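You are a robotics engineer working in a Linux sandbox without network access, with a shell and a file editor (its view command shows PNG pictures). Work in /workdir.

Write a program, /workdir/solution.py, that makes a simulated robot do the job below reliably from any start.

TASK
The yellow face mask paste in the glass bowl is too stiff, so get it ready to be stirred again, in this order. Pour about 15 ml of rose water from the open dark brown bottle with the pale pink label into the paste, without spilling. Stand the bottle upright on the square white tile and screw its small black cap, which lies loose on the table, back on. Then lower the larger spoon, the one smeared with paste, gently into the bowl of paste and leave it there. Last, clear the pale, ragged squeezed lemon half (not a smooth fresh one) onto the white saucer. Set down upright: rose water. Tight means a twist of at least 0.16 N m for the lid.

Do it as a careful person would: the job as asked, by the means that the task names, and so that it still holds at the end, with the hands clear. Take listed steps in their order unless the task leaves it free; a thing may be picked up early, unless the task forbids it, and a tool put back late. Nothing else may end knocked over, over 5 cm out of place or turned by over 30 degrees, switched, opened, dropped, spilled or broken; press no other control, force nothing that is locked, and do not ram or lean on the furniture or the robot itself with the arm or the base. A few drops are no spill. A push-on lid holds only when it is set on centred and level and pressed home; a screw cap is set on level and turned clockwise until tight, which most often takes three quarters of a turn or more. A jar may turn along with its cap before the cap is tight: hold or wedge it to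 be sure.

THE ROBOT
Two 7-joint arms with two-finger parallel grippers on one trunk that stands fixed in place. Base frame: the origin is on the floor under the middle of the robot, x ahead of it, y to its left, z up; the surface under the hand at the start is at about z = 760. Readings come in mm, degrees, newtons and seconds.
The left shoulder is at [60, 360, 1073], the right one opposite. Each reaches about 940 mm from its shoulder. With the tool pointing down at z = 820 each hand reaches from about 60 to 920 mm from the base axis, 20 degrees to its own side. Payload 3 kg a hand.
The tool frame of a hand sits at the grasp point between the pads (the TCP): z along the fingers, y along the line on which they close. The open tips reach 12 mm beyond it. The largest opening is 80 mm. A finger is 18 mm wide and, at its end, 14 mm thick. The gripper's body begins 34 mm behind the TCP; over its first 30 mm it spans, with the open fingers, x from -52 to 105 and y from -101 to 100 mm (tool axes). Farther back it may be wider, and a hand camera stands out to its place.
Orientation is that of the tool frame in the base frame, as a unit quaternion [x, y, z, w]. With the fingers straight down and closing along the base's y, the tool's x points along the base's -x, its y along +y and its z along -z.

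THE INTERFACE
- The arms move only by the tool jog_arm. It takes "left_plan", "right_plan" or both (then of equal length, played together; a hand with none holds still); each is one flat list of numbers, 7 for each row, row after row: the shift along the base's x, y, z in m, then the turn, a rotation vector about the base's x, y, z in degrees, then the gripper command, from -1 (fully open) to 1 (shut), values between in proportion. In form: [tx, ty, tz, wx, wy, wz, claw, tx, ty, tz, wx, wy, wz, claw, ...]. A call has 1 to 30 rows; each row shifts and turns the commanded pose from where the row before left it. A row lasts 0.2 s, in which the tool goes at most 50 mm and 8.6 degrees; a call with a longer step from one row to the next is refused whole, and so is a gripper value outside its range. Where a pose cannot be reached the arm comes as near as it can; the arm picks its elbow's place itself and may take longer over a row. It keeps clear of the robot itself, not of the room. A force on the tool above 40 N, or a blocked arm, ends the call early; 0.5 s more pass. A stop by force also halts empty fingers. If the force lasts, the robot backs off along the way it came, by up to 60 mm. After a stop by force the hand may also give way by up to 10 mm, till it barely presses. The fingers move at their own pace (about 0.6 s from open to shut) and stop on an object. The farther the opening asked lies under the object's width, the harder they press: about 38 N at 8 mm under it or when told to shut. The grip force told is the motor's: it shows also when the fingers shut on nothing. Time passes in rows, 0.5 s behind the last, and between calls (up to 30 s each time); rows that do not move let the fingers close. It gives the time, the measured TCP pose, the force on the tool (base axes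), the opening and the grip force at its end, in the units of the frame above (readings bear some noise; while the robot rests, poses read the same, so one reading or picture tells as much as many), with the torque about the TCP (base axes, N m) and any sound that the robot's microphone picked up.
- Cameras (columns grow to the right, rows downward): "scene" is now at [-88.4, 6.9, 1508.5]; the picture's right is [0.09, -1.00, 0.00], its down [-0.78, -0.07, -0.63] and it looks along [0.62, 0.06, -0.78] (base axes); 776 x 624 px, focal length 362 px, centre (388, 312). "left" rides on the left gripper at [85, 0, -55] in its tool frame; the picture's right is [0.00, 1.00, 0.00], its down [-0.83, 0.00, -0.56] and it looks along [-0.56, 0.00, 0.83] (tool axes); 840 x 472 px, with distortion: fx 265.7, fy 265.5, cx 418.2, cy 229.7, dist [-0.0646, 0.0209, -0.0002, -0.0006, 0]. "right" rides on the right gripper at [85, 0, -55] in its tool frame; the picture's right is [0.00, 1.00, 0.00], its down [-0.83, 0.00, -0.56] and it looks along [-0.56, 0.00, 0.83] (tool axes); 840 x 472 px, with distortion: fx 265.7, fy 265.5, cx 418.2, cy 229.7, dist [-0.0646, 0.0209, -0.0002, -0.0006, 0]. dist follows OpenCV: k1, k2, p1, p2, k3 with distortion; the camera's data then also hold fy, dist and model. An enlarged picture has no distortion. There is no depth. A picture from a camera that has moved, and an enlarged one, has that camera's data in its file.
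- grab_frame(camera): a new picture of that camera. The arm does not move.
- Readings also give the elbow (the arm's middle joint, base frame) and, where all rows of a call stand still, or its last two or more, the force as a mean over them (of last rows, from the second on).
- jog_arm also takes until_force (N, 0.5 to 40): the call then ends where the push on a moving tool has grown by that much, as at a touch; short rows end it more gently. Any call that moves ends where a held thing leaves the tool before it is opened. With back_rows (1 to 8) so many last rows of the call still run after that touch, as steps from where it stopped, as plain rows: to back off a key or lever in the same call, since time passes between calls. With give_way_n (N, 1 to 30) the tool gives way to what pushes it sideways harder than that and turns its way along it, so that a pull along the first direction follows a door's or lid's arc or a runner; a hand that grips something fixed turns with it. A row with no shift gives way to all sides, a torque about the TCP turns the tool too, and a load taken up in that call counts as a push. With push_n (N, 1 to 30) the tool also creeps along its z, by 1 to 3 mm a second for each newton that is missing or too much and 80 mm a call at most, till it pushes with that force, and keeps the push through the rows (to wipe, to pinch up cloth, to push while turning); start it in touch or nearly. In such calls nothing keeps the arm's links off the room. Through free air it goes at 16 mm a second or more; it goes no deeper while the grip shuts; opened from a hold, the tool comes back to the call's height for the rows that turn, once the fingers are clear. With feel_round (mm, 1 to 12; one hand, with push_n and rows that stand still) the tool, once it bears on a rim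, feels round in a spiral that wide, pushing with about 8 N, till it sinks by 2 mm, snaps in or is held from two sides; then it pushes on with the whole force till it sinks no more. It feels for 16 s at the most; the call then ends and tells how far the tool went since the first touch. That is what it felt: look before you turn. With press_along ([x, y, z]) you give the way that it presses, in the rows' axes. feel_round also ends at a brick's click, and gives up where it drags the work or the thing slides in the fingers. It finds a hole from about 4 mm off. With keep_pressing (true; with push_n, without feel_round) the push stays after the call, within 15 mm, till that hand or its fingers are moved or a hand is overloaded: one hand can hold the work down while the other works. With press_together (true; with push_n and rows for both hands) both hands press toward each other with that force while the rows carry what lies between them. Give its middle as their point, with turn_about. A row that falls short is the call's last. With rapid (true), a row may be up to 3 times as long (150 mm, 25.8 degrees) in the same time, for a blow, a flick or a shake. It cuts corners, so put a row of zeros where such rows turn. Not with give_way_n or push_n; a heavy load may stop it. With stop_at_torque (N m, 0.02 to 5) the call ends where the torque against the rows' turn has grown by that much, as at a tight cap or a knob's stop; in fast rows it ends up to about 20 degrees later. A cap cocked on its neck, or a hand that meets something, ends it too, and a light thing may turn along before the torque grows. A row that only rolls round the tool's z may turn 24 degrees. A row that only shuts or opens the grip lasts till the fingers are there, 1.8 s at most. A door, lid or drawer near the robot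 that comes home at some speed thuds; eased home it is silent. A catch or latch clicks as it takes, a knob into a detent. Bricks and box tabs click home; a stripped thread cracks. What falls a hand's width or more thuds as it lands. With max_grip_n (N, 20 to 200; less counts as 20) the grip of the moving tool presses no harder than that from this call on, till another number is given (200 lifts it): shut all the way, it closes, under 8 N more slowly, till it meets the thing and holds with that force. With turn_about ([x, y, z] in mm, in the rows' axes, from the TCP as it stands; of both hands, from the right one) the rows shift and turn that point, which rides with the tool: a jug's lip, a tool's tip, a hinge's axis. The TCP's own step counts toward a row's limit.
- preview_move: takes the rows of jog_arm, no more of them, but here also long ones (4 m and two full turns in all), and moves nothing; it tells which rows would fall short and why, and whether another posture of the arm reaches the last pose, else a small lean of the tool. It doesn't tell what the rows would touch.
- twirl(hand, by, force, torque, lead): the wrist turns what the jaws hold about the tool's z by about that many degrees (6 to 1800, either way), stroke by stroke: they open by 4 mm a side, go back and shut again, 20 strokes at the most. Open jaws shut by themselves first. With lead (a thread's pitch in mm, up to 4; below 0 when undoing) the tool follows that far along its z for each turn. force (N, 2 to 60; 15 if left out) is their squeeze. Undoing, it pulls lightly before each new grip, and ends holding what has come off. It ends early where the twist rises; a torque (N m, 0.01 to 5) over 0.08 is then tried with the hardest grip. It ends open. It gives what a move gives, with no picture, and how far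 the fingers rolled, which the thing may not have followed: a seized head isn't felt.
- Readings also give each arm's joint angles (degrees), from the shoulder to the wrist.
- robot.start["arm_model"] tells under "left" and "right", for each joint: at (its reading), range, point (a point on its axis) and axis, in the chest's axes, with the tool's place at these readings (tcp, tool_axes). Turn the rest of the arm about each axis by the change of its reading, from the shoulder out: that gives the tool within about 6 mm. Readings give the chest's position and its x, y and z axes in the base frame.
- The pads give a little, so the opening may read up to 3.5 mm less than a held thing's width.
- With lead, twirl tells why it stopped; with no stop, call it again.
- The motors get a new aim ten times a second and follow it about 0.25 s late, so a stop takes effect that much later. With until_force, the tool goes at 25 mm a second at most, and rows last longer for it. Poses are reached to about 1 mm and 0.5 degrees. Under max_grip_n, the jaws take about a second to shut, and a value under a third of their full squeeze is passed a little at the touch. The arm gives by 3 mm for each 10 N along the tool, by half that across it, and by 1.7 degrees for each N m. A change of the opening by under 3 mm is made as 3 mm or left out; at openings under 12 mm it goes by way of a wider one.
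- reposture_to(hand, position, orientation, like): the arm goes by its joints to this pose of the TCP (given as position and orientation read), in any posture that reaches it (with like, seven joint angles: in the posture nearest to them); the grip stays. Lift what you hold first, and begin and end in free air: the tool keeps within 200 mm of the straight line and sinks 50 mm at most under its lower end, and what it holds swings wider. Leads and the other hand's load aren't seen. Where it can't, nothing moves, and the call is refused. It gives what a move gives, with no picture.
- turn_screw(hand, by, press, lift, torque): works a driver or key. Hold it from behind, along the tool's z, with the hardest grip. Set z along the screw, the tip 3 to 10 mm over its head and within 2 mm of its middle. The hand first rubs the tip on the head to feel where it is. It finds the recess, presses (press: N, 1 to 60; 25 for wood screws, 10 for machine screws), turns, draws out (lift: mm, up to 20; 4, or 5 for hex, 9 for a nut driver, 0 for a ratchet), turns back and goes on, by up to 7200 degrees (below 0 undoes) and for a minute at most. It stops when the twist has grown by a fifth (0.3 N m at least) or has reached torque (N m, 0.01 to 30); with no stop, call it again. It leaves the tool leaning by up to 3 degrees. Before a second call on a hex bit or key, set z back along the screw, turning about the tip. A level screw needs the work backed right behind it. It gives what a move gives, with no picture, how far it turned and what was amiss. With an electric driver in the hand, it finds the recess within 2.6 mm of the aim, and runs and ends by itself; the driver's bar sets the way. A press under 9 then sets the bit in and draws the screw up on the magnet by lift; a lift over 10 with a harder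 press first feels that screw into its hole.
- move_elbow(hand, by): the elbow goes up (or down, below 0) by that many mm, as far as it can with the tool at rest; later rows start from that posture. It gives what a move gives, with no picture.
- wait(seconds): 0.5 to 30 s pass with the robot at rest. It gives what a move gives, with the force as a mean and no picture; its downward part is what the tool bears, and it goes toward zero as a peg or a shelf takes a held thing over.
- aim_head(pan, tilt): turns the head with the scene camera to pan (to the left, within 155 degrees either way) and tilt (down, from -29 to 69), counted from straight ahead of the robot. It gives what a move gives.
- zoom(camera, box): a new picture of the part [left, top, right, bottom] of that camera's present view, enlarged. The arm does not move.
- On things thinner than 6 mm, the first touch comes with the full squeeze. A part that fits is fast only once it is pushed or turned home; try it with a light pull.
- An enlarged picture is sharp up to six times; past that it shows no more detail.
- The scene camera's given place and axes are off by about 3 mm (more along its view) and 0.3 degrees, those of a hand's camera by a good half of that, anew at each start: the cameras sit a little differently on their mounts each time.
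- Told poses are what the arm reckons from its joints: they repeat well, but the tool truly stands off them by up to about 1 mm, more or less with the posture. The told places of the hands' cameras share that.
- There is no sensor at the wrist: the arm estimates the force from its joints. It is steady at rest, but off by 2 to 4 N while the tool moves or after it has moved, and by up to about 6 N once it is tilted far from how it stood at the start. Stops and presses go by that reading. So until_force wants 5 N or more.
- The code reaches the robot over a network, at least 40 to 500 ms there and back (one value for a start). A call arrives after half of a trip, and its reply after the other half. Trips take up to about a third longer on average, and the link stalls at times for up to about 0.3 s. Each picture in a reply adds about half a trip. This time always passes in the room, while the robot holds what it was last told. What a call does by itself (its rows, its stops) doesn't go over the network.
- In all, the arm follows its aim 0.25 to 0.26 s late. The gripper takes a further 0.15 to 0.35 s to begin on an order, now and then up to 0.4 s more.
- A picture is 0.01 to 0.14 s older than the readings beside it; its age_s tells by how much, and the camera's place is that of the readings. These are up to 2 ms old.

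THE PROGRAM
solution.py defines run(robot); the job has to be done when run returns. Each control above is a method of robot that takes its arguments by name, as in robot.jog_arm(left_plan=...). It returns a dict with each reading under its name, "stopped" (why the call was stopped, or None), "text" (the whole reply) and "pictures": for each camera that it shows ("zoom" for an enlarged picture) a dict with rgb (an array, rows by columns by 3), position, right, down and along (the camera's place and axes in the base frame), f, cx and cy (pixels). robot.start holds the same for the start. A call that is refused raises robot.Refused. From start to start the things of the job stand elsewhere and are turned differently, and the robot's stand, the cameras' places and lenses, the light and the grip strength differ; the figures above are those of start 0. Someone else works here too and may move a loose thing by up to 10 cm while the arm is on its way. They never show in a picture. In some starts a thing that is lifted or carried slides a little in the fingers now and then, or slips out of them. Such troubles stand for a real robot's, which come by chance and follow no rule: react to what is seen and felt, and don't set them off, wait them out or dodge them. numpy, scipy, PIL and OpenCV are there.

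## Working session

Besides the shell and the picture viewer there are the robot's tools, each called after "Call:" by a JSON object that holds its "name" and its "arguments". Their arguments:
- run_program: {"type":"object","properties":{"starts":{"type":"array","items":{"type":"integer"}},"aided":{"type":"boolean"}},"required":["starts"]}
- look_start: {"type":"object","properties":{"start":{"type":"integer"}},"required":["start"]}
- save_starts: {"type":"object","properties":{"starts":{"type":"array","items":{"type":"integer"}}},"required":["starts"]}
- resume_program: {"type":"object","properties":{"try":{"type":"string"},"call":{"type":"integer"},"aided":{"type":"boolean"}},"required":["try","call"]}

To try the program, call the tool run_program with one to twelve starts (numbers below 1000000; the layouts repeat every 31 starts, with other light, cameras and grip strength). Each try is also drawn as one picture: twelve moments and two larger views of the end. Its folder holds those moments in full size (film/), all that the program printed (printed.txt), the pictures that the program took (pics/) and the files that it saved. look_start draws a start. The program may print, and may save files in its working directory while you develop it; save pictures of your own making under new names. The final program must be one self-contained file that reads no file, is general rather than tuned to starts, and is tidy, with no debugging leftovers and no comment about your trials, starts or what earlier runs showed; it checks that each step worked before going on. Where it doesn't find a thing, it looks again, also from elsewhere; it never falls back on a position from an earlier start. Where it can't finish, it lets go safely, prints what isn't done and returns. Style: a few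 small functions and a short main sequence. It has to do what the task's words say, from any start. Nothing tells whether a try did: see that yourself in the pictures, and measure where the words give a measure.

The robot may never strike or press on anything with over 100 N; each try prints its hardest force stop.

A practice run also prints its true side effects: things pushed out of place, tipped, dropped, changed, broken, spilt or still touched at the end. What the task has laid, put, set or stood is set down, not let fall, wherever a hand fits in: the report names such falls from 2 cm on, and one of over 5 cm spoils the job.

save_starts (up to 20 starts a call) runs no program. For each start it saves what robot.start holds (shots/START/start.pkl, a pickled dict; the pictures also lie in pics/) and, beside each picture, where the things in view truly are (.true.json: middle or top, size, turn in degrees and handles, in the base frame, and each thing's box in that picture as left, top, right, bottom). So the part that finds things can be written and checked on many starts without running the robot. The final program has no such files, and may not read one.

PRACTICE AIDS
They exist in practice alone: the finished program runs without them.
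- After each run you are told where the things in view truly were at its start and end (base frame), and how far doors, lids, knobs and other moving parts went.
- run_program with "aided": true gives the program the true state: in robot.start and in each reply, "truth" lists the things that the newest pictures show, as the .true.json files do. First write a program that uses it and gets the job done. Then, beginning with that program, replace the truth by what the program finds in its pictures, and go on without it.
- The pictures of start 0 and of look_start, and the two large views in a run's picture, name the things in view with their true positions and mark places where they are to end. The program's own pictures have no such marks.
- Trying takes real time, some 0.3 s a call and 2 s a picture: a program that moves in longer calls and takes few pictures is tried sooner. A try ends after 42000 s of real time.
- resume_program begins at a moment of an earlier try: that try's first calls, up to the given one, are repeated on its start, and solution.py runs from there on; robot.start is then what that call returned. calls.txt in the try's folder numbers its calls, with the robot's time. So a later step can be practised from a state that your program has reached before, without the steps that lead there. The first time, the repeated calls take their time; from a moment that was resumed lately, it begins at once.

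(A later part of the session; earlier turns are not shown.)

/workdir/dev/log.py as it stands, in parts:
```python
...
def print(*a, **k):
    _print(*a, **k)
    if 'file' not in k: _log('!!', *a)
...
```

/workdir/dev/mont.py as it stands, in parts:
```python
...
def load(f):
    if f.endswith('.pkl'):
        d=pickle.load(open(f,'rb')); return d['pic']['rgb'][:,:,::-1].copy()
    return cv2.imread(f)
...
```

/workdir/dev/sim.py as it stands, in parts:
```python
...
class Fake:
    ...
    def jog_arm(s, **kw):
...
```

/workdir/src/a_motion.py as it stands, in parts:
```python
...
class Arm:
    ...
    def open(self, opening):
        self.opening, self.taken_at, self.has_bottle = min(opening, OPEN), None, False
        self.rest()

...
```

```bash
cd /workdir && cat src/d_steps.py
```

```text
def lift(rig, arm, name):
    """Raises a thing that has just been gripped, and remembers where it can be put back."""
    arm.taken_at = arm.pose
    del rig.seen[name]
    arm.move(shifted(arm.pose, 60 * UP), speed=15)


def release(arm, gap):
    """Opens the jaws by gap and backs out along the fingers."""
    arm.open(arm.width + gap)
    arm.move(backed(arm.pose, 75), speed=15)


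def let_go(arm):
    """Puts back what the hand still carries, and draws the hand clear."""
    if arm.taken_at is not None and arm.width > 3:
        arm.go(shifted(arm.taken_at, 40 * UP))
        arm.touch_down(arm.taken_at, 25)
    if arm.pose[0][2] < SAFE - 30:
        release(arm, 24)
    arm.open(OPEN)


# ---------------------------------------------------------------- rose water

YAWS = np.arange(50, 410, 10)
DOSE = 15000 / (np.pi * 19.25 ** 2)
MOUTH = 53 * UP @ aim(0, 22)


def find_ring(rig, guess, radii):
    """Where a level ring just under the right hand's camera is."""
    centre, score = fit(rig.zoom('right', guess, radii[-1] + 14), guess, np.outer(radii, CIRCLE), 10, 0.15, 1.25)
    if score < 0.35:
        raise Trouble('the top of the bottle is not where it should be')
    return centre


def find_mouth(rig):
    return find_ring(rig, rig.right.pose[0] + 53 * UP, (11.5, 13.55))


def gripping(rig, yaw):
    """The right hand's poses on its way to the standing bottle."""
    hold = at(rig.seen['bottle'].place, rig.floors['bottle'] + 50), aim(yaw, 22)
    return [shifted(backed(hold, 80), 110 * UP), backed(hold, 80), hold]


def grip_bottle(rig, sequels):
    """Grips the bottle from the side with the right hand; sequels tell for each allowed yaw what is to follow, and at what cost."""
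    def plan(_):
        routes = {yaw: gripping(rig, yaw) for yaw in sequels}
        return rig.choose([Option(rig.right, [*route, raised(route[-1]), *sequels[yaw].route], sequels[yaw].cost)
                           for yaw, route in routes.items()], rig.posts('bottle'), OPEN)

    arm, (hold, *_) = approach(rig, 'bottle', plan, 2)
    arm.move(hold, speed=12)
    arm.move((at(find_mouth(rig), hold[0][2]), hold[1]), speed=4)
    arm.shut(35, 38, 47)


def peeking(place, yaw):
    """The pose from which the hand's camera sees a place past the bottle, which leans too little to run."""
    return at(place - 60 * heading(yaw), TABLE + 150), aim(yaw, 67)


def pouring(bowl, yaw, roll, mouth, angle):
    """The hand's pose with the bottle tilted by angle, its lip over the paste and its side clear of the rim."""
    cos, sin, toward = *heading(angle)[:2], yaw - roll
    lip = bowl - 18 * heading(toward) + (60 + (39 * cos + 8) / sin) * UP
    rotation = tip(toward, angle) @ aim(yaw, 22)
    return lip - tip(toward, angle) @ heading(toward) * 11.5 - rotation @ mouth, rotation


def pourings(rig, mouth, angle, now):
    """Ways to pour for each yaw and roll of the hand: a look, the tilt and the way back."""
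    bowl, options = rig.seen['bowl'].place, []
    for yaw, roll in product(YAWS, range(-60, 61, 20)):
        leaning, low, brim, tilted = (pouring(bowl, yaw, roll, mouth, a) for a in (45, 58, angle - 8, angle))
        leaning, upright = shifted(leaning, 35 * UP), (at(bowl - 25 * heading(yaw), TABLE + 140), aim(yaw, 22))
        options.append(Option(rig.right, [peeking(bowl, yaw), leaning, low, brim, tilted, low, leaning, upright], abs(roll) / 150 + abs(yaw - now) / 400))
    return options


def take_bottle(rig):
    """Picks the bottle up by a grip from which the wrist can go on to pour."""
    if rig.right.has_bottle:
        return
    survey(rig, 'bottle', 'bowl', 'tile')
    routes = [option.route for option in pourings(rig, MOUTH, 86, 0)]
    ratings, sequels = rig.right.foresee(routes, rig.posts('bottle'), 42)[0], {}
    for yaw in YAWS:
        options = pourings(rig, MOUTH, 86, yaw)
        sequels[yaw] = options[np.argmax(ratings - [option.cost for option in options])]
    grip_bottle(rig, sequels)
    rig.right.has_bottle = True
    lift(rig, rig.right, 'bottle')


def measure_bottle(rig):
    """Of the bottle held upright: its mouth in the tool's frame, and how deep the settled water stands under the mouth."""
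    rig.call('wait', seconds=5)
    mouth, (position, rotation) = find_mouth(rig), rig.right.pose
    depth = np.mean([liquid_depth(rig.zoom('right', mouth, 14), mouth) for _ in range(3)])
    if np.isnan(depth):
        raise Trouble('the level of the rose water is not to be seen')
    return (mouth - position) @ rotation, depth


def draining(depth):
    """The tilt at which the bottle runs down to that depth."""
    return 53.5 + depth / 2.3


def tilt_bottle(rig, mouth, angle):
    """Tilts the bottle over the bowl until the flow has ended, and brings it upright again."""
    def plan(_):
        return rig.choose(pourings(rig, mouth, angle, rig.right.winding(rig.right.pose)), rig.posts(), 42)

    arm, (leaning, low, brim, tilted, *back) = approach(rig, 'bowl', plan, 1)
    arm.move(leaning, low, brim, speed=12, swing=3)
    arm.move(tilted, swing=0.8)
    rig.call('wait', seconds=5)
    arm.move(*back, speed=12, swing=4)


def pour(rig):
    """Pours in portions, each aimed by what the one before has taken out of the bottle."""
    take_bottle(rig)
    mouth, depth = measure_bottle(rig)
    rig.goal_depth, bias = rig.goal_depth or depth + DOSE, 0
    for _ in range(7):
        lacking = rig.goal_depth - depth
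        if lacking < 1.2:
            return
        angle = draining(depth + (0.7 if lacking > 8 else 1) * lacking) + bias
        tilt_bottle(rig, mouth, angle)
        mouth, depth = measure_bottle(rig)
        bias = 0.3 * bias + 0.7 * (angle - draining(depth))
    raise Trouble('too little rose water has run out')


def stand_bottle(rig):
    take_bottle(rig)
    mouth = (find_mouth(rig) - rig.right.pose[0]) @ rig.right.pose[1]

    def plan(sight):
        poses = [(sight.place + 110 * UP - aim(yaw, 22) @ mouth, aim(yaw, 22)) for yaw in YAWS]
        return rig.choose([Option(rig.right, [peeking(sight.place, yaw), shifted(pose, 60 * UP), pose, backed(pose, 75)],
                                  abs(yaw - rig.right.winding(rig.right.pose)) / 400) for yaw, pose in zip(YAWS, poses)], rig.posts('tile'), OPEN)

    arm, (above, standing, _) = approach(rig, 'tile', plan, 1)
    arm.move(above, speed=15, swing=5)
    arm.touch_down(standing, 15)
    arm.open(OPEN)
    rig.seen['bottle'] = Sight(at(find_mouth(rig), TABLE), 0, 1)
    release(arm, 0)
    arm.move(shifted(arm.pose, 70 * UP))
    if apart(rig.locate('tile', 'right').place, rig.seen['bottle'].place) > 22:
        raise Trouble('the bottle does not stand on the middle of the tile')
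    rig.floors['bottle'] = TABLE + 7
    rig.settle('tile')


# ---------------------------------------------------------------- cap

SKEWS = np.arange(-40, 41, 10)
CAP_TOP = (16.2,)


def take_cap(rig):
    def plan(sight):
        holds = {yaw: (sight.place + 17 * UP, aim(yaw, 40)) for yaw in YAWS}
        return rig.choose([Option(rig.left, [shifted(backed(hold, 110), 70 * UP), backed(hold, 60), hold, raised(hold)], abs(yaw - 350) / 600)
                           for yaw, hold in holds.items()], rig.posts('cap'), 60)

    rig.left.opening = 60
    arm, (hold, _) = approach(rig, 'cap', plan, 2)
    arm.move(hold, speed=10)
    arm.shut(25, 28, 36)
    lift(rig, arm, 'cap')
    arm.go_home()


def capping(mouth, yaw):
    """The left hand's poses: beside the mouth, over it, at both ends of a stroke, and away."""
    over, end = (mouth + 24 * UP, aim(yaw, 40)), (mouth, aim(yaw - 20, 40))
    return [shifted(over, -80 * heading(yaw)), over, (mouth, aim(yaw + 20, 40)), end, backed(end, 75)]


def hold_bottle(rig):
    """Grips the standing bottle from a side that leaves the left hand a way to the cap from the other."""
    mouth, posts = at(rig.seen['bottle'].place, rig.floors['bottle'] + 103), rig.posts('bottle')
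    _, postures = rig.right.foresee([gripping(rig, yaw) for yaw in YAWS], posts, OPEN)
    ratings = np.max([rig.left.foresee([capping(mouth, yaw + 180 + skew) for yaw in YAWS], posts, 44, postures)[0] - abs(skew) / 120
                      for skew in SKEWS], 0)
    grip_bottle(rig, {yaw: Option(rig.right, [], 1 - rating + abs(yaw - 110) / 600)
                      for yaw, rating in zip(YAWS, ratings) if rating > min(0.2, ratings.max() - 0.1)})


def set_cap_on(rig, mouth, over):
    """Centres the cap over the neck as the holding hand's camera shows it and presses it on, feeling round if it catches."""
    arm = rig.left
    for _ in range(3):
        arm.move(over, speed=8)
        top = find_ring(rig, over[0] + 3 * UP, CAP_TOP) - arm.pose[0]
        arm.move((mouth + 22 * UP - top, over[1]), speed=3)
        for feeling in ({}, {'feel_round': 3}):
            arm.rest(12, push_n=7, press_along=[0, 0, -1], **feeling)
            arm.rest(3, push_n=1, press_along=[0, 0, -1])
            if find_ring(rig, arm.pose[0] + top, CAP_TOP)[2] - mouth[2] < 13:
                return
        arm.move((at(arm.pose[0], over[0][2]), over[1]), speed=5)
    raise Trouble('the cap does not go onto the neck')


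def stroke(rig, start, angle):
    """Grips the cap, turns it clockwise and lets go; tells the twist that both hands bore at the end."""
    def twist():
        return (rig.left.read('torque')[2] - rig.right.read('torque')[2]) / 2

    arm = rig.left
    arm.move(start)
    arm.shut(25, 28, 36)
    arm.play(arm.rows([turned(shifted(start, -angle / 90 * UP), spin(UP, -angle), start[0])], 5, 4.5))
    loaded = twist()
    arm.open(44)
    return loaded - twist()


def cap_bottle(rig):
    survey(rig, 'bottle', 'cap')
    take_cap(rig)
    hold_bottle(rig)
    arm, mouth, facing = rig.left, find_mouth(rig), bearing(-rig.right.pose[1][:, 2])
    options = [Option(arm, capping(mouth, facing + skew), abs(skew) / 120) for skew in SKEWS]
    beside, over, start, *_ = rig.choose(options, rig.posts('bottle'), 44).route
    arm.go(beside)
    set_cap_on(rig, mouth, over)
    arm.open(44)
    firm = 0
    for count in range(16):
        twist = stroke(rig, shifted(start, (1 - 0.5 * min(count, 6)) * UP), 15 if firm else 40)
        firm = firm + 1 if twist > 0.25 else 0
        if firm == 2:
            break
    release(arm, 10)
    top = find_ring(rig, mouth + 4 * UP, CAP_TOP)
    release(rig.right, 40)
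    if firm < 2 or top[2] - mouth[2] > 5.5:
        raise Trouble('the cap has not come tight')
    rig.settle('bottle', 'cap')


# ---------------------------------------------------------------- spoon and lemon

SPOON_GRIP = np.array([-35.0, 0.0, 8.0])


def spoon_rest(bowl, yaw):
    """The pose of the spoon's middle when it rests in the bowl, its head toward yaw and its handle on the rim."""
    return bowl + 46 * UP - 49 * heading(yaw), tip(yaw, 26) @ spin(UP, yaw)


def spoon_layings(rig, arm, grasp, step):
    """Ways to see the bowl beside the held spoon and lower it in, at a cost where its handle would be in the way of the lemon."""
    bowl, later = rig.seen['bowl'].place, rig.posts_of('lemon') + rig.posts_of('saucer')
    for yaw in range(-180, 180, step):
        middle, axes = spoon_rest(bowl, yaw)
        pose = middle + axes @ SPOON_GRIP, axes @ grasp
        side = np.sign((bowl - arm.points[0]) @ pose[1][:, 1])
        look = raised((bowl - pose[1] @ (0, 80 * side, 210), pose[1]))
        crowding = sum(max(0, 1.5 - apart(bowl - 120 * heading(yaw), post) / 90) for post in later)
        yield Option(arm, [look, shifted(pose, 100 * UP), pose, backed(pose, 75), look], crowding)


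def check_spoon(rig, arm, grasp):
    """Makes sure that the handle rises out of the bowl, and notes it as an obstacle."""
    middle, axes = spoon_rest(rig.locate('bowl', arm.side).place, bearing(arm.pose[1] @ grasp[0]))
    picture = reframed(rig.zoom(arm.side, middle, 100, 40), middle, axes)
    if search(picture, HANDLE, np.zeros(3), 25, HANDLE.grain, range(-30, 31, 2), ()).score < HANDLE.least:
        raise Trouble('the spoon does not lie in the bowl')
    rig.fixed += [(x, y, 18, z + 12) for x, y, z in middle - np.outer((15, 45, 75), axes[:, 0])]


def lay_spoon(rig):
    def plan_taking(sight):
        options, axes = [], spin(UP, sight.yaw)
        for arm, pitch, flip in product((rig.left, rig.right), (45, 52, 60, 80, 100, 115), (0, 180)):
            grasp = aim(0, pitch) @ spin(UP, flip)
            hold = sight.place + axes @ (SPOON_GRIP + (-61, 0, 7)), axes @ grasp
            taking = [backed(shifted(hold, 30 * axes[:, 0]), 125), shifted(hold, 40 * UP), hold]
            options += [Option(arm, taking + arm.way(route[0], hold) + route[1:-1], cost + abs(pitch - 75) / 150)
                        for _, route, cost in spoon_layings(rig, arm, grasp, 20)]
        option = rig.choose(options, rig.posts('spoon'), 36)
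        option.arm.opening = 44
        return option

    survey(rig, 'spoon', 'bowl')
    rig.left.go(shifted(rig.left.home, (-80, 220, 30)))
    arm, (above, hold, *_) = approach(rig, 'spoon', plan_taking, 1)
    arm.move(above, speed=25)
    arm.move(hold, speed=8)
    arm.shut(25, 5, 14)
    grasp = spin(UP, -rig.seen['spoon'].yaw) @ hold[1]
    lift(rig, arm, 'spoon')
    _, (above, resting, _, look) = approach(rig, 'bowl', lambda _: rig.choose(list(spoon_layings(rig, arm, grasp, 10)), rig.posts(), 26), 1)
    arm.move(above, shifted(resting, 25 * UP), speed=15)
    arm.move(resting, speed=4)
    release(arm, 17)
    arm.move(look)
    check_spoon(rig, arm, grasp)
    rig.settle('spoon')


def clear_lemon(rig):
    stances = [aim(yaw, pitch) for yaw in range(-180, 180, 15) for pitch in (48, 55, 65, 80)]

    def plan_laying(sight, arms, upward):
        options = []
        for arm, rotation in product(arms, stances):
            pose = at(sight.place - 20 * rotation[:, 2], TABLE + 22), rotation
            options.append(Option(arm, [backed(pose, 110), shifted(pose, 40 * UP), pose, backed(pose, 75)], np.linalg.norm(rotation[2] - upward)))
        return rig.choose(options, rig.posts('lemon', 'saucer'), 66)

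    def plan_taking(sight):
        arm, route, _ = plan_laying(rig.seen['saucer'], (rig.left, rig.right), aim(0, 80)[2])
        holds, laying = [(sight.place + 17 * UP, rotation) for rotation in stances], route[0]
        arm.opening = OPEN
        return rig.choose([Option(arm, [backed(hold, 140), backed(hold, 60), hold, *arm.way(laying, hold)], np.linalg.norm(hold[1][2] - laying[1][2]))
                           for hold in holds], rig.posts('lemon'), OPEN)

    survey(rig, 'lemon', 'saucer')
    arm, (hold, *_) = approach(rig, 'lemon', plan_taking, 2)
    arm.move(hold, speed=10)
    arm.shut(20, 25, 66)
    lift(rig, arm, 'lemon')
    _, (_, resting, _) = approach(rig, 'saucer', lambda sight: plan_laying(sight, [arm], hold[1][2]), 1)
    arm.touch_down(resting, 22)
    release(arm, 16)
    lemon = rig.inspect('lemon', arm.side, resting[0])
    if lemon.score < 0.4 or apart(lemon.place, rig.locate('saucer', arm.side).place) > 40:
        raise Trouble('the lemon does not lie on the saucer')


# ---------------------------------------------------------------- the job

STEPS = {
    'pour the rose water': pour,
    'stand the bottle on the tile': stand_bottle,
    'screw the cap on': cap_bottle,
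    'lay the spoon in the bowl': lay_spoon,
    'clear the lemon onto the saucer': clear_lemon,
}


def clear_hands(rig):
    for action, arm in product((let_go, Arm.go_home), (rig.left, rig.right)):
        try:
            action(arm)
        except (Trouble, rig.robot.Refused) as trouble:
            print(f'While clearing the hands: {trouble}')


def attempt(rig, name):
    """Tries a step up to four times, with the hands cleared after each failure."""
    for _ in range(4):
        try:
            STEPS[name](rig)
            return True
        except (Trouble, rig.robot.Refused) as trouble:
            print(f'Trying to {name}: {trouble}')
            clear_hands(rig)
    return False


def run(robot):
    rig, remaining = Rig(robot), list(STEPS)
    while remaining and attempt(rig, remaining[0]):
        del remaining[0]
    clear_hands(rig)
    print('Not done: ' + '; '.join(remaining) if remaining else 'Done.')
```

```bash
cd /workdir && cat dev/log.py && cat dev/p.sh && cat dev/edit.py && cat dev/sum.py && cat build.sh && ls runs | tail -20 && ls runs/026_start88 && ls runs/026_start88/film
```

```text
# ======== development logging (not part of the final program)
import pickle as _pk, time as _time, traceback as _tb
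np.set_printoptions(precision=1, suppress=True, linewidth=220)
_NAMES = {'bottle': 'rose water bottle', 'bowl': 'glass mixing bowl', 'tile': 'white test tile', 'spoon': 'dessert spoon',
          'lemon': 'squeezed lemon half', 'saucer': 'saucer', 'cap': 'cap', 'empty bowl': 'empty glass bowl'}
_G = {'n': 0, 'pic': None, 'truth': {}, 'f': open('log.txt', 'w'), 'rig': None, 'ncall': 0, 'fresh': set()}
def _log(*a):
    r = _G['rig']
    print('%6.1f #%d' % (r.state['t'] if r else 0, _G['ncall']), *a, file=_G['f'], flush=True)
_print = print
def print(*a, **k):
    _print(*a, **k)
    if 'file' not in k: _log('!!', *a)
def _true(name):
    return _G['truth'].get(_NAMES[name])
def _short(t): return t and '%s yaw %s tilt %s z %s' % (t['centre'], t.get('yaw'), t.get('tilt'), t.get('foot_top_z'))
_call = Rig.call
def _c(self, control, **kw):
    _G['rig'] = self; _G['ncall'] += 1
    o = _call(self, control, **kw)
    if o.get('stopped'): _log('stopped', control, o['stopped'][:150])
    for l in o['text'].split('\n'):
        if any(w in l for w in ('sound', 'heard', 'fall short')): _log('   ', control, l[:170])
    if o.get('pictures'):
        _G['pic'] = list(o['pictures'].values())[0]; _G['n'] += 1
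    _G['fresh'] = set()
    for t in o.get('truth') or []:
        n = t['name']
        if n == 'lid':
            if abs(t['size'][0] - 33) > 3: continue
            n = 'cap'
        if n == 'fresh lemon half': continue
        old = _G['truth'].get(n); _G['truth'][n] = t; _G['fresh'].add(n)
        held = [a for a in (self.left, self.right) if a.opening == 0 and np.linalg.norm(a.pose[0] - t['centre']) < 75]
        if held and n in ('rose water bottle', 'cap', 'dessert spoon', 'squeezed lemon half'):
            a = min(held, key=lambda a: np.linalg.norm(a.pose[0] - t['centre'])); p, R = a.pose
            rel = (np.array(t['centre']) - p) @ R
            last = _G.get('rel' + n)
            if last is None or np.linalg.norm(rel - last) > 2.0:
                _log('   in hand', a.side, n, rel, 'tilt', t.get('tilt'), 'pitch %.1f' % np.degrees(np.arctan2(-R[2, 2], R[2, 0])), 'w', a.width); _G['rel' + n] = rel
        elif old and np.linalg.norm(np.array(old['centre']) - t['centre']) > 2.5:
            _log('   MOVED', n, old['centre'], '->', _short(t)); _G.pop('rel' + n, None)
    return o
Rig.call = _c
def _save(tag, **extra):
    f = '%03d_%s.pkl' % (_G['ncall'], tag.replace(' ', '_'))
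    _pk.dump({'pic': _G['pic'], 'truth': dict(_G['truth']), 'state': {k: v for k, v in _G['rig'].state.items() if k not in ('pictures', 'truth')}, **extra}, open(f, 'wb'))
_detect = detect
def detect(picture, name, centre, reach, taken=()):
    s = _detect(picture, name, centre, reach, taken); t = _true(name); e = ''; _G['pic'] = picture
    if t:
        true = np.array(t['centre'], float) + (61 * heading(t['yaw']) if name == 'spoon' else 0)
        e = 'err %s' % (s.place - true)[:2] + (' dyaw %.0f' % ((s.yaw - t['yaw'] + 180) % 360 - 180) if name == 'spoon' else '')
    cam = 'scene' if picture['position'][2] > 1400 else min((_G['rig'].left, _G['rig'].right), key=lambda a: np.linalg.norm(a.pose[0] + a.pose[1] @ (85, 0, -55) - picture['position'])).side
    _log('see', name, cam, 'reach', reach, s.place[:2], '%.2f' % s.score, e, 'LOW' if s.score < THINGS[name].least else '')
    if reach < 200: _save(f'{name}_{cam}', name=name, centre=centre, reach=reach, sight=tuple(s))
    return s
_search = search
def search(picture, kind, *a):
    s = _search(picture, kind, *a)
    if kind is HANDLE: _log('HANDLE', s.place, s.yaw, '%.2f' % s.score); _G['pic'] = picture; _save('handle')
    return s
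_fit = fit
def fit(picture, centre, outlines, *a):
    c, s = _fit(picture, centre, outlines, *a)
    if _G['rig'] is None:
        _log('camera error', (centre - c)[[2, 0, 1]], '%.2f' % s); return c, s
    _G['pic'] = picture; t = _true('bottle' if len(outlines) == 2 else 'cap')
    _log('mouth' if len(outlines) == 2 else 'captop', c, '%.2f' % s, 'guess', centre, 'true', _short(t)); _save('ring', centre=centre, outlines=outlines, found=c)
    return c, s
_ld = liquid_depth
def liquid_depth(picture, mouth):
    d = _ld(picture, mouth); _log('DEPTH', d and round(d, 2)); _save('depth', mouth=mouth); return d
_choose = Rig.choose
def _ch(self, options, posts, opening):
    t = _time.process_time(); o = _choose(self, options, posts, opening)
    r = o.arm.foresee([o.route], posts, opening)[0][0]
    _log('choose', len(options), o.arm.side, 'rating %.2f cost %.2f' % (r, o.cost), 'yaw %.0f pitch %.0f' % (bearing(o.route[-1][1][:, 1]) + 90, np.degrees(np.arctan2(-o.route[-1][1][2, 2], o.route[-1][1][2, 0]))), '%.1fs' % (_time.process_time() - t))
    return o
Rig.choose = _ch
def _wrap(name, show=lambda a, r: ''):
    f = globals()[name]
    def g(*a, **k):
        r = f(*a, **k); _log(name, show(a, r)); return r
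    globals()[name] = g
_wrap('tilt_bottle', lambda a, r: 'ANGLE %.1f mouth %s' % (a[2], a[1]))
_wrap('stroke', lambda a, r: 'angle %d twist %.2f cap %s bottle %s' % (a[2], r, _short(_true('cap')), _short(_true('bottle'))))
_wrap('release', lambda a, r: '%s %s' % (a[0].side, a[0].pose[0]))
_lift = lift
def lift(rig, arm, name):
    _lift(rig, arm, name)
    if name == 'spoon': _G['pic'] = rig.frame(arm.side); _save('held', side=arm.side)
_shut = Arm.shut
def _sh(self, *a):
    try: return _shut(self, *a)
    finally: _log('shut', self.side, self.width, self.read('gripper_force'))
Arm.shut = _sh
for _k, _f in list(STEPS.items()):
    def _g(rig, k=_k, f=_f):
        _log('==== STEP', k); f(rig); _log('==== done', k)
    STEPS[_k] = _g
_run = run
def run(robot):
    try: _run(robot)
    except Exception:
        _log(_tb.format_exc()); _print('CRASH', _tb.format_exc()[-120:])
    finally:
        r = _G['rig']; r.zoom('scene', MIDDLE, 400); _save('end')
        _log('END', {n: _short(_true(n)) for n in ('bottle', 'cap', 'tile', 'spoon', 'bowl', 'lemon', 'saucer')})
p () 
{ 
    awk -v a=$2 -v b=$3 '{n=substr($2,2)+0} n>=a && n<=b' runs/$1/log.txt | sed -E 's/\.0\b//g; s/ +/ /g' | cut -c1-${4:-140}
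}
A, B, C, D = ('/workdir/src/%s.py' % n for n in ('a_motion', 'b_vision', 'c_rig', 'd_steps'))
def sub(path, old, new):
    s = open(path).read(); assert s.count(old) == 1, (path, old, s.count(old)); open(path, 'w').write(s.replace(old, new))
def swap(path, a, b, new):
    s = open(path).read(); i = s.index(a); j = s.index(b, i) if b else len(s); open(path, 'w').write(s[:i] + new + s[j:])
import glob,re,sys
import numpy as np
for d in sorted(glob.glob('runs/%s_*'%sys.argv[1]),key=lambda s:int(s.split('start')[1])):
    L=open(d+'/log.txt').read().split('\n'); n=int(d.split('start')[1])
    dep=[float(l.split()[-1]) for l in L if 'DEPTH' in l]; dep=np.reshape(dep[:len(dep)//3*3],(-1,3)).mean(1)
    ang=[l.split('ANGLE')[1].split()[0] for l in L if 'ANGLE' in l]
    tw=[float(l.split('twist')[1].split()[0]) for l in L if 'stroke angle' in l]
    capz=[re.search(r'cap .*? z \[\S+ (\S+)\]',l) for l in L if 'stroke angle' in l]
    sc={}
    for l in L:
        m=re.search(r'see ([a-z ]+) (scene|left|right) reach 25 \[.*?\] (\S+)(?: err \[ *(\S+) +(\S+?) *\])?',l)
        if m and m[1]!='empty bowl':
            k=m[1][:3]+('S' if m[2]=='scene' else 'H'); e=np.hypot(float(m[4]),float(m[5])) if m[4] else 0
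            sc.setdefault(k,[]).append((float(m[3]),e))
    least=dict(bot=.4,cap=.42,bow=.42,til=.6,sau=.6,spo=.55,lem=.68)
    weak=['%s:%.2f/%.0f'%(k,min(v)[0],max(e for s,e in v)) for k,v in sc.items() if min(v)[0]<least[k[:3]]+.12 or max(e for s,e in v)>(14 if k[-1]=='S' else 4.5)]
    H=[l.split('HANDLE')[1] for l in L if 'HANDLE' in l]
    print('== %d (L%d)'%(n,n%31),'ml %.1f'%((dep[-1]-dep[0])*1.164) if len(dep) else '',dep.round(1).tolist(),*ang,'| strokes',len(tw),tw[-3:],'free<=%.2f'%max([t for t in tw if t<0.25]+[0]),capz and capz[-1] and capz[-1][1],'|',*H,'|',*weak)
    for l in L:
        if any(w in l for w in ('!!','MOVED','sound','heard','fall short','Error')) or 'stopped' in l and 'as much as was asked' not in l:
            if 'Done.' not in l: print('     ',re.sub(r'\.0\b','',l)[:int(sys.argv[2]) if len(sys.argv)>2 else 150])
#!/bin/bash
cd /workdir; cat src/a_motion.py src/b_vision.py src/c_rig.py src/d_steps.py "$@" > solution.py; python -m py_compile solution.py && wc -l solution.py
023_start33
024_start31
024_start66
024_start70
024_start72
024_start75
024_start80
024_start85
024_start86
024_start88
024_start90
025_start31
026_start66
026_start70
026_start72
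026_start75
026_start85
026_start86
026_start88
026_start90
008_bottle_scene.pkl
009_cap_scene.pkl
010_bowl_scene.pkl
011_empty_bowl_scene.pkl
012_tile_scene.pkl
013_saucer_scene.pkl
014_spoon_scene.pkl
015_lemon_scene.pkl
021_bottle_right.pkl
024_bottle_right.pkl
027_ring.pkl
033_ring.pkl
034_depth.pkl
035_depth.pkl
036_depth.pkl
040_bowl_right.pkl
047_ring.pkl
048_depth.pkl
049_depth.pkl
050_depth.pkl
054_bowl_right.pkl
061_ring.pkl
062_depth.pkl
063_depth.pkl
064_depth.pkl
065_ring.pkl
069_tile_right.pkl
075_ring.pkl
080_tile_right.pkl
086_bottle_scene.pkl
087_cap_scene.pkl
088_bowl_scene.pkl
089_empty_bowl_scene.pkl
090_saucer_scene.pkl
091_spoon_scene.pkl
092_lemon_scene.pkl
097_cap_left.pkl
100_cap_left.pkl
110_bottle_right.pkl
113_bottle_right.pkl
116_ring.pkl
120_ring.pkl
126_ring.pkl
131_ring.pkl
148_bottle_scene.pkl
149_cap_scene.pkl
150_cap_scene.pkl
151_cap_scene.pkl
152_bowl_scene.pkl
153_empty_bowl_scene.pkl
154_saucer_scene.pkl
155_spoon_scene.pkl
156_lemon_scene.pkl
161_cap_right.pkl
162_cap_right.pkl
163_cap_right.pkl
170_cap_left.pkl
177_cap_left.pkl
178_cap_left.pkl
179_cap_left.pkl
180_cap_left.pkl
190_bottle_scene.pkl
191_cap_scene.pkl
192_cap_scene.pkl
193_cap_scene.pkl
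194_bowl_scene.pkl
195_empty_bowl_scene.pkl
196_saucer_scene.pkl
197_spoon_scene.pkl
198_lemon_scene.pkl
203_cap_right.pkl
204_cap_right.pkl
205_cap_right.pkl
212_cap_left.pkl
219_cap_left.pkl
220_cap_left.pkl
221_cap_left.pkl
222_cap_left.pkl
232_bottle_scene.pkl
233_cap_scene.pkl
234_cap_scene.pkl
235_cap_scene.pkl
236_bowl_scene.pkl
237_empty_bowl_scene.pkl
238_saucer_scene.pkl
239_spoon_scene.pkl
240_lemon_scene.pkl
245_cap_right.pkl
246_cap_right.pkl
247_cap_right.pkl
254_cap_left.pkl
261_cap_left.pkl
262_cap_left.pkl
263_cap_left.pkl
264_cap_left.pkl
274_end.pkl
calls.txt
film
film.png
log.txt
pics
printed.txt
solution.py
00_0s.png
01_16s.png
02_42s.png
03_70s.png
04_93s.png
05_127s.png
06_158s.png
07_196s.png
08_246s.png
09_305s.png
10_364s.png
11_424s.png
```

```bash
cd /workdir && . dev/p.sh; p 026_start88 112 150 | cut -c1-420
```

```text
 188.6 #113 see bottle right reach 25 [ 539.7 -251.8] 0.63 err [-1.3 0.2] 
 191.4 #116 mouth [ 541.4 -253.2 869.6] 0.68 guess [ 540. -251. 870.3] true [541, -252, 818] yaw 1 tilt 0 z [767, 870]
 195.1 #118 in hand right rose water bottle [ 2.9 -0. 0.8] tilt 0 pitch 22 w 42.6
 195.1 #118 shut right 42.6 23.9
 195.1 #120 mouth [ 540.3 -253.1 870.2] 0.68 guess [ 541.6 -253.9 869.6] true [540, -253, 819] yaw 1 tilt 0 z [767, 870]
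 195.1 #121 choose 9 left rating 1.00 cost 0.08 yaw -40 pitch 40 0.1s
 209.1 #126 captop [ 539.7 -252.2 897.1] 0.82 guess [ 540.3 -253.1 897.2] true [540, -252, 887] yaw 80 tilt 1 z [877, 898]
 215.7 #131 captop [ 540.6 -253.3 880.1] 0.85 guess [ 540.9 -253.2 880.6] true [541, -253, 871] yaw 80 tilt 0 z [861, 881]
 218.1 #132 in hand right cap [ 50.7 -1.3 -11.8] tilt 0 pitch 22 w 42.6
 221 #134 in hand right rose water bottle [7.6 0. 6.1] tilt 8 pitch 22.2 w 41.8
 221 #134 in hand left cap [-24.4 -0.6 -16.1] tilt 8 pitch 39.7 w 0
 221 #134 shut left 0 19
 221 #134 !! Trying to screw the cap on: the left hand closed to 0 mm and has missed
 223.1 #135 in hand right cap [57.8 -3.7 2.5] tilt 11 pitch 22 w 41.3
 225 #136 in hand right rose water bottle [ 8.5 -0.5 8.2] tilt 25 pitch 22 w 41.3
 225 #136 in hand right cap [58.3 -4.2 16.8] tilt 25 pitch 22 w 41.3
 225 #136 !! While clearing the hands: the left hand fell short of its aim
 226.2 #137 MOVED rose water bottle [532, -249, 821] -> [504, -176, 783] yaw -66 tilt 100 z [749, 816]
 226.2 #137 MOVED cap [507, -239, 864] -> [455, -162, 782] yaw -109 tilt 100 z [762, 802]
 227.9 #138 MOVED rose water bottle [504, -176, 783] -> [518, -143, 781] yaw -102 tilt 91 z [754, 808]
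 227.9 #138 MOVED cap [455, -162, 782] -> [469, -125, 780] yaw 81 tilt 91 z [761, 800]
 227.9 #138 release right [ 601.6 -288.7 845.1]
 244.8 #144 ==== STEP screw the cap on
 245.9 #147 see bottle scene reach 560 [ 497.3 -136.7] 0.22 err [-19.7 6.3] LOW
 245.9 #148 see bottle scene reach 25 [ 496.9 -137.7] 0.25 err [-20.1 5.3] LOW
 245.9 #148 see bottle scene reach 560 [282. 49.5] 0.02 err [-235. 192.5] LOW
 245.9 #148 see bottle scene reach 560 [281.7 -6.4] 0.02 err [-235.3 136.6] LOW
 245.9 #148 see cap scene reach 560 [ 576.4 -154.6] 0.38 err [107.4 -29.6] LOW
 245.9 #149 see cap scene reach 25 [ 575.7 -154.7] 0.40 err [106.7 -29.7] LOW
 245.9 #149 see cap scene reach 560 [ 340.7 -147.8] 0.34 err [-128.3 -22.8] LOW
 245.9 #150 see cap scene reach 25 [ 337.1 -149.8] 0.36 err [-131.9 -24.8] LOW
 245.9 #150 see cap scene reach 560 [ 519.9 -140.3] 0.32 err [ 50.9 -15.3] LOW
```

```bash
cd /workdir && sed -n 120,137p runs/026_start88/calls.txt | cut -c1-330; python - <<'E'
import pickle,numpy as np
for f in ('120_ring','126_ring','131_ring'):
    d=pickle.load(open(f'runs/026_start88/{f}.pkl','rb')); s=d['state']
    print(f,{k:s[k] for k in s if k.startswith('left') })
E
```

```text
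120 195.5 s zoom
121 196.3 s preview_move
122 203.0 s jog_arm
123 206.3 s jog_arm
124 209.1 s jog_arm
125 209.3 s grab_frame
126 209.6 s zoom
127 211.3 s jog_arm
128 214.4 s jog_arm
129 215.7 s jog_arm
130 215.8 s grab_frame
131 216.1 s zoom
132 218.1 s jog_arm
133 219.3 s jog_arm
134 221.0 s jog_arm
135 223.1 s jog_arm
136 225.0 s jog_arm
137 226.2 s jog_arm
120_ring {'left_position': [401.4, 438.7, 1119.2], 'left_orientation': [0.215, 0.977, -0.001, -0.001], 'left_wrist_force': [-1.3, 0.4, 2.2], 'left_torque': [0.0, -0.06, 0.11], 'left_width': 31.7, 'left_gripper_force': 24.1, 'left_joint angles': [-3.4, -37.9, -8.1, 146.6, -5.2, 71.3, -33.0], 'left_elbow': [-70.1, 364.0, 1372.0], 'left_mean force': [-1.26, 0.39, 2.14], "left joints allow a turn about the tool's z of": [230.0, -210.0]}
126_ring {'left_position': [539.9, -252.3, 893.9], 'left_orientation': [0.891, -0.159, 0.419, 0.073], 'left_wrist_force': [-1.8, -0.2, 2.6], 'left_torque': [-0.2, 0.26, 0.09], 'left_width': 31.7, 'left_gripper_force': 24.5, 'left_joint angles': [57.9, 43.2, -7.4, 90.0, -82.1, 20.9, -72.7], 'left_elbow': [216.0, 131.9, 1246.8], 'left_mean force': [-1.26, 0.39, 2.14], "left joints allow a turn about the tool's z of": [130.0, -290.0]}
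131_ring {'left_position': [541.1, -253.3, 877.4], 'left_orientation': [0.894, -0.155, 0.415, 0.072], 'left_wrist_force': [-1.6, 0.4, 2.9], 'left_torque': [-0.16, 0.22, 0.07], 'left_width': 31.7, 'left_gripper_force': 23.9, 'left_joint angles': [57.9, 45.3, -7.5, 88.7, -82.2, 20.9, -71.6], 'left_elbow': [218.9, 126.9, 1237.0], 'left_mean force': [-1.88, 0.31, 2.93], "left joints allow a turn about the tool's z of": [130.0, -290.0]}
```

```bash
cd /workdir && cat > solution.py <<'E'
import numpy as np, cv2
from scipy.spatial.transform import Rotation as R
def show(tag,o):
    print(tag,o['t'],'L',o['left_position'],o['left_width'],o['left_wrist_force'],o['left_joint angles'],'R',o['right_position'],o['right_width'],o['right_wrist_force'],o['stopped'])
    for t in o.get('truth') or []:
        if t['name']=='rose water bottle' or t['name']=='lid' and abs(t['size'][0]-33)<3: print('    ',t['name'],t['centre'],t.get('tilt'))
def run(robot):
    show('start',robot.start)
    o=robot.jog_arm(left_plan=[0,0,0,0,0,0,-0.1]); show('open',o)
    robot.grab_frame(camera='right')
    d=(np.array([540.3,-253.1,871.2])-o['left_position'])/3000
    o=robot.jog_arm(left_plan=[*d,0,0,20/3,-0.1]*3); show('move',o)
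    robot.grab_frame(camera='right')
    o=robot.jog_arm(left_plan=[0,0,0,0,0,0,1],max_grip_n=25); show('shut',o)
    robot.grab_frame(camera='right')
E
```

```text
(no output)
```

Call:
{"name": "resume_program", "arguments": {"try": "026_start88", "call": 129, "aided": true}}

```text
start 88: the program ran to its end; ended at 220 s after 6 calls; force stops 0; side effects: rose water is still touched; rose water/cap is still touched; picture: runs/027_start88/film.png
truly, at the start (base frame, mm): rose water bottle middle [638.0, -123.0, 811.0], turned -58.0 degrees; glass mixing bowl middle [852.0, 36.0, 784.0], turned -81.0 degrees; white test tile middle [540.0, -251.0, 763.0], turned 130.0 degrees; dessert spoon middle [470.0, 289.0, 767.0], turned -75.0 degrees; squeezed lemon half middle [668.0, 125.0, 775.0]; saucer middle [923.0, 356.0, 770.0], turned -59.0 degrees; lid middle [405.0, -455.0, 841.0], turned 110.0 degrees; lid middle [490.0, 10.0, 770.0], turned 90.0 degrees; cornflour tub middle [405.0, -455.0, 801.0], turned 110.0 degrees; teaspoon middle [535.0, -435.0, 767.0], turned 98.0 degrees; lid middle [410.0, -575.0, 852.0], turned 125.0 degrees
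truly, at the end (base frame, mm): rose water bottle middle [540.0, -253.0, 819.0], turned 1.0 degrees; glass mixing bowl middle [854.0, 43.0, 784.0], turned -81.0 degrees; white test tile middle [540.0, -251.0, 763.0], turned 130.0 degrees; dessert spoon middle [470.0, 289.0, 767.0], turned -75.0 degrees; squeezed lemon half middle [668.0, 125.0, 775.0]; saucer middle [923.0, 356.0, 770.0], turned -59.0 degrees; lid middle [540.0, -253.0, 867.0], turned 80.0 degrees; teaspoon middle [535.0, -435.0, 767.0], turned 98.0 degrees; cornflour tub middle [405.0, -455.0, 801.0], turned 110.0 degrees; lid middle [405.0, -455.0, 841.0], turned 110.0 degrees; fresh lemon half middle [835.0, -355.0, 774.0]; lemon juicer middle [660.0, -550.0, 797.0], turned 120.0 degrees; lid middle [525.0, -585.0, 829.0], turned 130.0 degrees; turmeric jar middle [525.0, -585.0, 796.0], turned 130.0 degrees; honey jar middle [410.0, -575.0, 808.0], turned 125.0 degrees; lid middle [410.0, -575.0, 852.0], turned 125.0 degrees
truly, parts that move: dial turns from 0 (shut) to 355 (open) degrees: 0 at the start, 0 to 0 on the way, 0 at the end; kitchen scale tare button slides from 0 (shut) to 2 (open) mm: -0 at the start, -0 to -0 on the way, -0 at the end
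start 215.7 L [541.1, -253.3, 877.4] 31.7 [-1.6, 0.4, 2.9] [57.9, 45.3, -7.5, 88.7, -82.2, 20.9, -71.6] R [541.6, -253.9, 816.4] 42.6 [0.0, -0.7, -1.3] None
     rose water bottle [540.0, -253.0, 819.0] 0
     lid [541.0, -253.0, 871.0] 0
open 216.9 L [541.0, -253.3, 877.4] 43.7 [-1.6, 0.4, 2.9] [57.9, 45.3, -7.5, 88.7, -82.2, 20.9, -71.6] R [541.6, -253.9, 816.4] 42.6 [0.2, -0.6, -1.3] None
     rose water bottle [540.0, -253.0, 819.0] 0
     lid [540.0, -253.0, 867.0] 0
move 218.6 L [540.3, -253.5, 871.8] 43.7 [-0.4, 0.6, 3.0] [60.7, 48.3, -4.8, 83.5, -68.2, 40.8, -69.7] R [541.6, -254.0, 816.4] 42.6 [-0.1, -0.6, -1.3] None
     rose water bottle [540.0, -253.0, 819.0] 0
     lid [540.0, -253.0, 867.0] 0
shut 220.2 L [540.4, -253.1, 871.3] 32.2 [-1.3, 0.8, 3.2] [60.7, 48.3, -4.8, 83.5, -68.2, 40.8, -69.7] R [541.7, -254.0, 816.4] 42.6 [0.6, -0.4, -0.8] None
     rose water bottle [540.0, -253.0, 819.0] 0
     lid [540.0, -253.0, 867.0] 0
```

```bash
cd /workdir && cat > solution.py <<'E'
import numpy as np, cv2
from scipy.spatial.transform import Rotation as R
def show(tag,o):
    print(tag,o['t'],'L',o['left_position'],o['left_orientation'],o['left_width'],o['left_wrist_force'],o['left_joint angles'],'R',o['right_position'],o['right_width'],o['right_wrist_force'],o['stopped'])
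    for t in o.get('truth') or []:
        if t['name']=='rose water bottle' or t['name']=='lid' and abs(t['size'][0]-33)<3: print('    ',t['name'],t['centre'],t.get('tilt'))
def run(robot):
    show('start',robot.start)
    o=robot.jog_arm(left_plan=[0,0,0,0,0,0,1],max_grip_n=25); show('shut',o)
    robot.grab_frame(camera='right')
    robot.grab_frame(camera='left')
E
```

```text
(no output)
```

Call:
{"name": "resume_program", "arguments": {"try": "026_start88", "call": 133, "aided": true}}

```text
start 88: the program ran to its end; ended at 222 s after 3 calls; force stops 0; side effects: rose water is still touched; picture: runs/028_start88/film.png
truly, at the start (base frame, mm): rose water bottle middle [638.0, -123.0, 811.0], turned -58.0 degrees; glass mixing bowl middle [852.0, 36.0, 784.0], turned -81.0 degrees; white test tile middle [540.0, -251.0, 763.0], turned 130.0 degrees; dessert spoon middle [470.0, 289.0, 767.0], turned -75.0 degrees; squeezed lemon half middle [668.0, 125.0, 775.0]; saucer middle [923.0, 356.0, 770.0], turned -59.0 degrees; lid middle [405.0, -455.0, 841.0], turned 110.0 degrees; lid middle [490.0, 10.0, 770.0], turned 90.0 degrees; cornflour tub middle [405.0, -455.0, 801.0], turned 110.0 degrees; teaspoon middle [535.0, -435.0, 767.0], turned 98.0 degrees; lid middle [410.0, -575.0, 852.0], turned 125.0 degrees
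truly, at the end (base frame, mm): rose water bottle middle [532.0, -252.0, 820.0], turned 16.0 degrees; glass mixing bowl middle [854.0, 43.0, 784.0], turned -81.0 degrees; white test tile middle [540.0, -251.0, 763.0], turned 130.0 degrees; dessert spoon middle [470.0, 289.0, 767.0], turned -75.0 degrees; squeezed lemon half middle [668.0, 125.0, 775.0]; lid middle [518.0, -250.0, 869.0], turned 103.0 degrees; teaspoon middle [535.0, -435.0, 767.0], turned 98.0 degrees; cornflour tub middle [405.0, -455.0, 801.0], turned 110.0 degrees; lid middle [405.0, -455.0, 841.0], turned 110.0 degrees; fresh lemon half middle [835.0, -355.0, 774.0]; lemon juicer middle [660.0, -550.0, 797.0], turned 120.0 degrees; lid middle [525.0, -585.0, 829.0], turned 130.0 degrees; turmeric jar middle [525.0, -585.0, 796.0], turned 130.0 degrees; honey jar middle [410.0, -575.0, 808.0], turned 125.0 degrees; lid middle [410.0, -575.0, 852.0], turned 125.0 degrees; lemon middle [850.0, -560.0, 788.0], turned 160.0 degrees
start 219.3 L [541.2, -252.5, 871.3] [0.907, 0.002, 0.422, 0.001] 43.7 [-1.4, 0.8, 1.9] [60.7, 48.1, -4.9, 83.8, -68.7, 40.2, -69.2] R [541.4, -253.7, 816.5] 42.6 [0.3, -0.6, -1.4] None
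     rose water bottle [540.0, -253.0, 819.0] 0
     lid [534.0, -251.0, 868.0] 0
shut 221.0 L [545.8, -250.2, 877.6] [0.905, 0.004, 0.425, 0.0] 0.0 [5.9, 5.7, 10.3] [60.5, 47.7, -5.1, 83.8, -68.7, 40.5, -69.4] R [539.3, -256.2, 815.5] 41.8 [-8.3, -6.3, -2.4] None
     rose water bottle [532.0, -252.0, 820.0] 8
     lid [518.0, -250.0, 869.0] 8
```

```bash
cd /workdir; ls runs/028_start88/pics | tail; cat runs/028_start88/printed.txt | head -0; python - <<'E'
import cv2,glob,numpy as np
fs=sorted(glob.glob('runs/028_start88/pics/*.png'))[-2:]
ims=[cv2.imread(f) for f in fs]; print(fs,[i.shape for i in ims])
cv2.imwrite('m1.png',np.vstack(ims))
E
grep -h "MOVED" runs/026_start{72,75,90,70,86}/log.txt | cut -c1-150
```

```text
165_right.json
165_right.png
166_left.json
166_left.png
['runs/028_start88/pics/165_right.png', 'runs/028_start88/pics/166_left.png'] [(472, 840, 3), (472, 840, 3)]
 448.6 #214    MOVED dessert spoon [507.0, -2.0, 767.0] -> [579.0, -64.0, 767.0] yaw 145.0 tilt 4 z [758.0, 776.0]
 450.9 #215    MOVED dessert spoon [579.0, -64.0, 767.0] -> [578.0, -67.0, 770.0] yaw 144.0 tilt 39 z [753.0, 787.0]
 456.4 #218    MOVED dessert spoon [579.0, -66.0, 782.0] -> [578.0, -69.0, 770.0] yaw 139.0 tilt 131 z [745.0, 796.0]
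 458.6 #219    MOVED dessert spoon [578.0, -69.0, 770.0] -> [582.0, -66.0, 767.0] yaw 148.0 tilt 4 z [758.0, 776.0]
 528.6 #250    MOVED dessert spoon [607.0, -286.0, 807.0] -> [609.0, -287.0, 802.0] yaw 0.0 tilt 27 z [756.0, 849.0]
 324.6 #190    MOVED dessert spoon [545.0, 301.0, 767.0] -> [641.0, 313.0, 767.0] yaw -48.0 tilt 6 z [758.0, 776.0]
 381.5 #223    MOVED dessert spoon [583.0, 159.0, 807.0] -> [583.0, 155.0, 802.0] yaw -90.0 tilt 26 z [757.0, 848.0]
 433.7 #256    MOVED squeezed lemon half [872.0, 83.0, 783.0] -> [874.0, 79.0, 779.0] yaw None tilt None z None
 381.4 #228    MOVED dessert spoon [439.0, 103.0, 767.0] -> [450.0, 45.0, 767.0] yaw 125.0 tilt 7 z [758.0, 776.0]
 383.0 #229    MOVED dessert spoon [450.0, 45.0, 767.0] -> [459.0, 11.0, 768.0] yaw 124.0 tilt 23 z [755.0, 782.0]
 388.8 #232    MOVED dessert spoon [477.0, 23.0, 769.0] -> [470.0, 17.0, 768.0] yaw 125.0 tilt 16 z [756.0, 780.0]
 494.7 #289    MOVED dessert spoon [780.0, -225.0, 805.0] -> [784.0, -221.0, 803.0] yaw 28.0 tilt 26 z [757.0, 848.0]
 549.4 #327    MOVED squeezed lemon half [873.0, 14.0, 779.0] -> [870.0, 15.0, 779.0] yaw None tilt None z None
 549.4 #327    MOVED saucer [885.0, 8.0, 770.0] -> [882.0, 8.0, 770.0] yaw 179.0 tilt 0 z [760.0, 780.0]
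 381.2 #215    MOVED dessert spoon [778.0, -14.0, 806.0] -> [781.0, -13.0, 803.0] yaw 0.0 tilt 27 z [757.0, 849.0]
 372.6 #188    MOVED dessert spoon [792.0, -199.0, 807.0] -> [798.0, -200.0, 803.0] yaw -21.0 tilt 27 z [757.0, 849.0]
```

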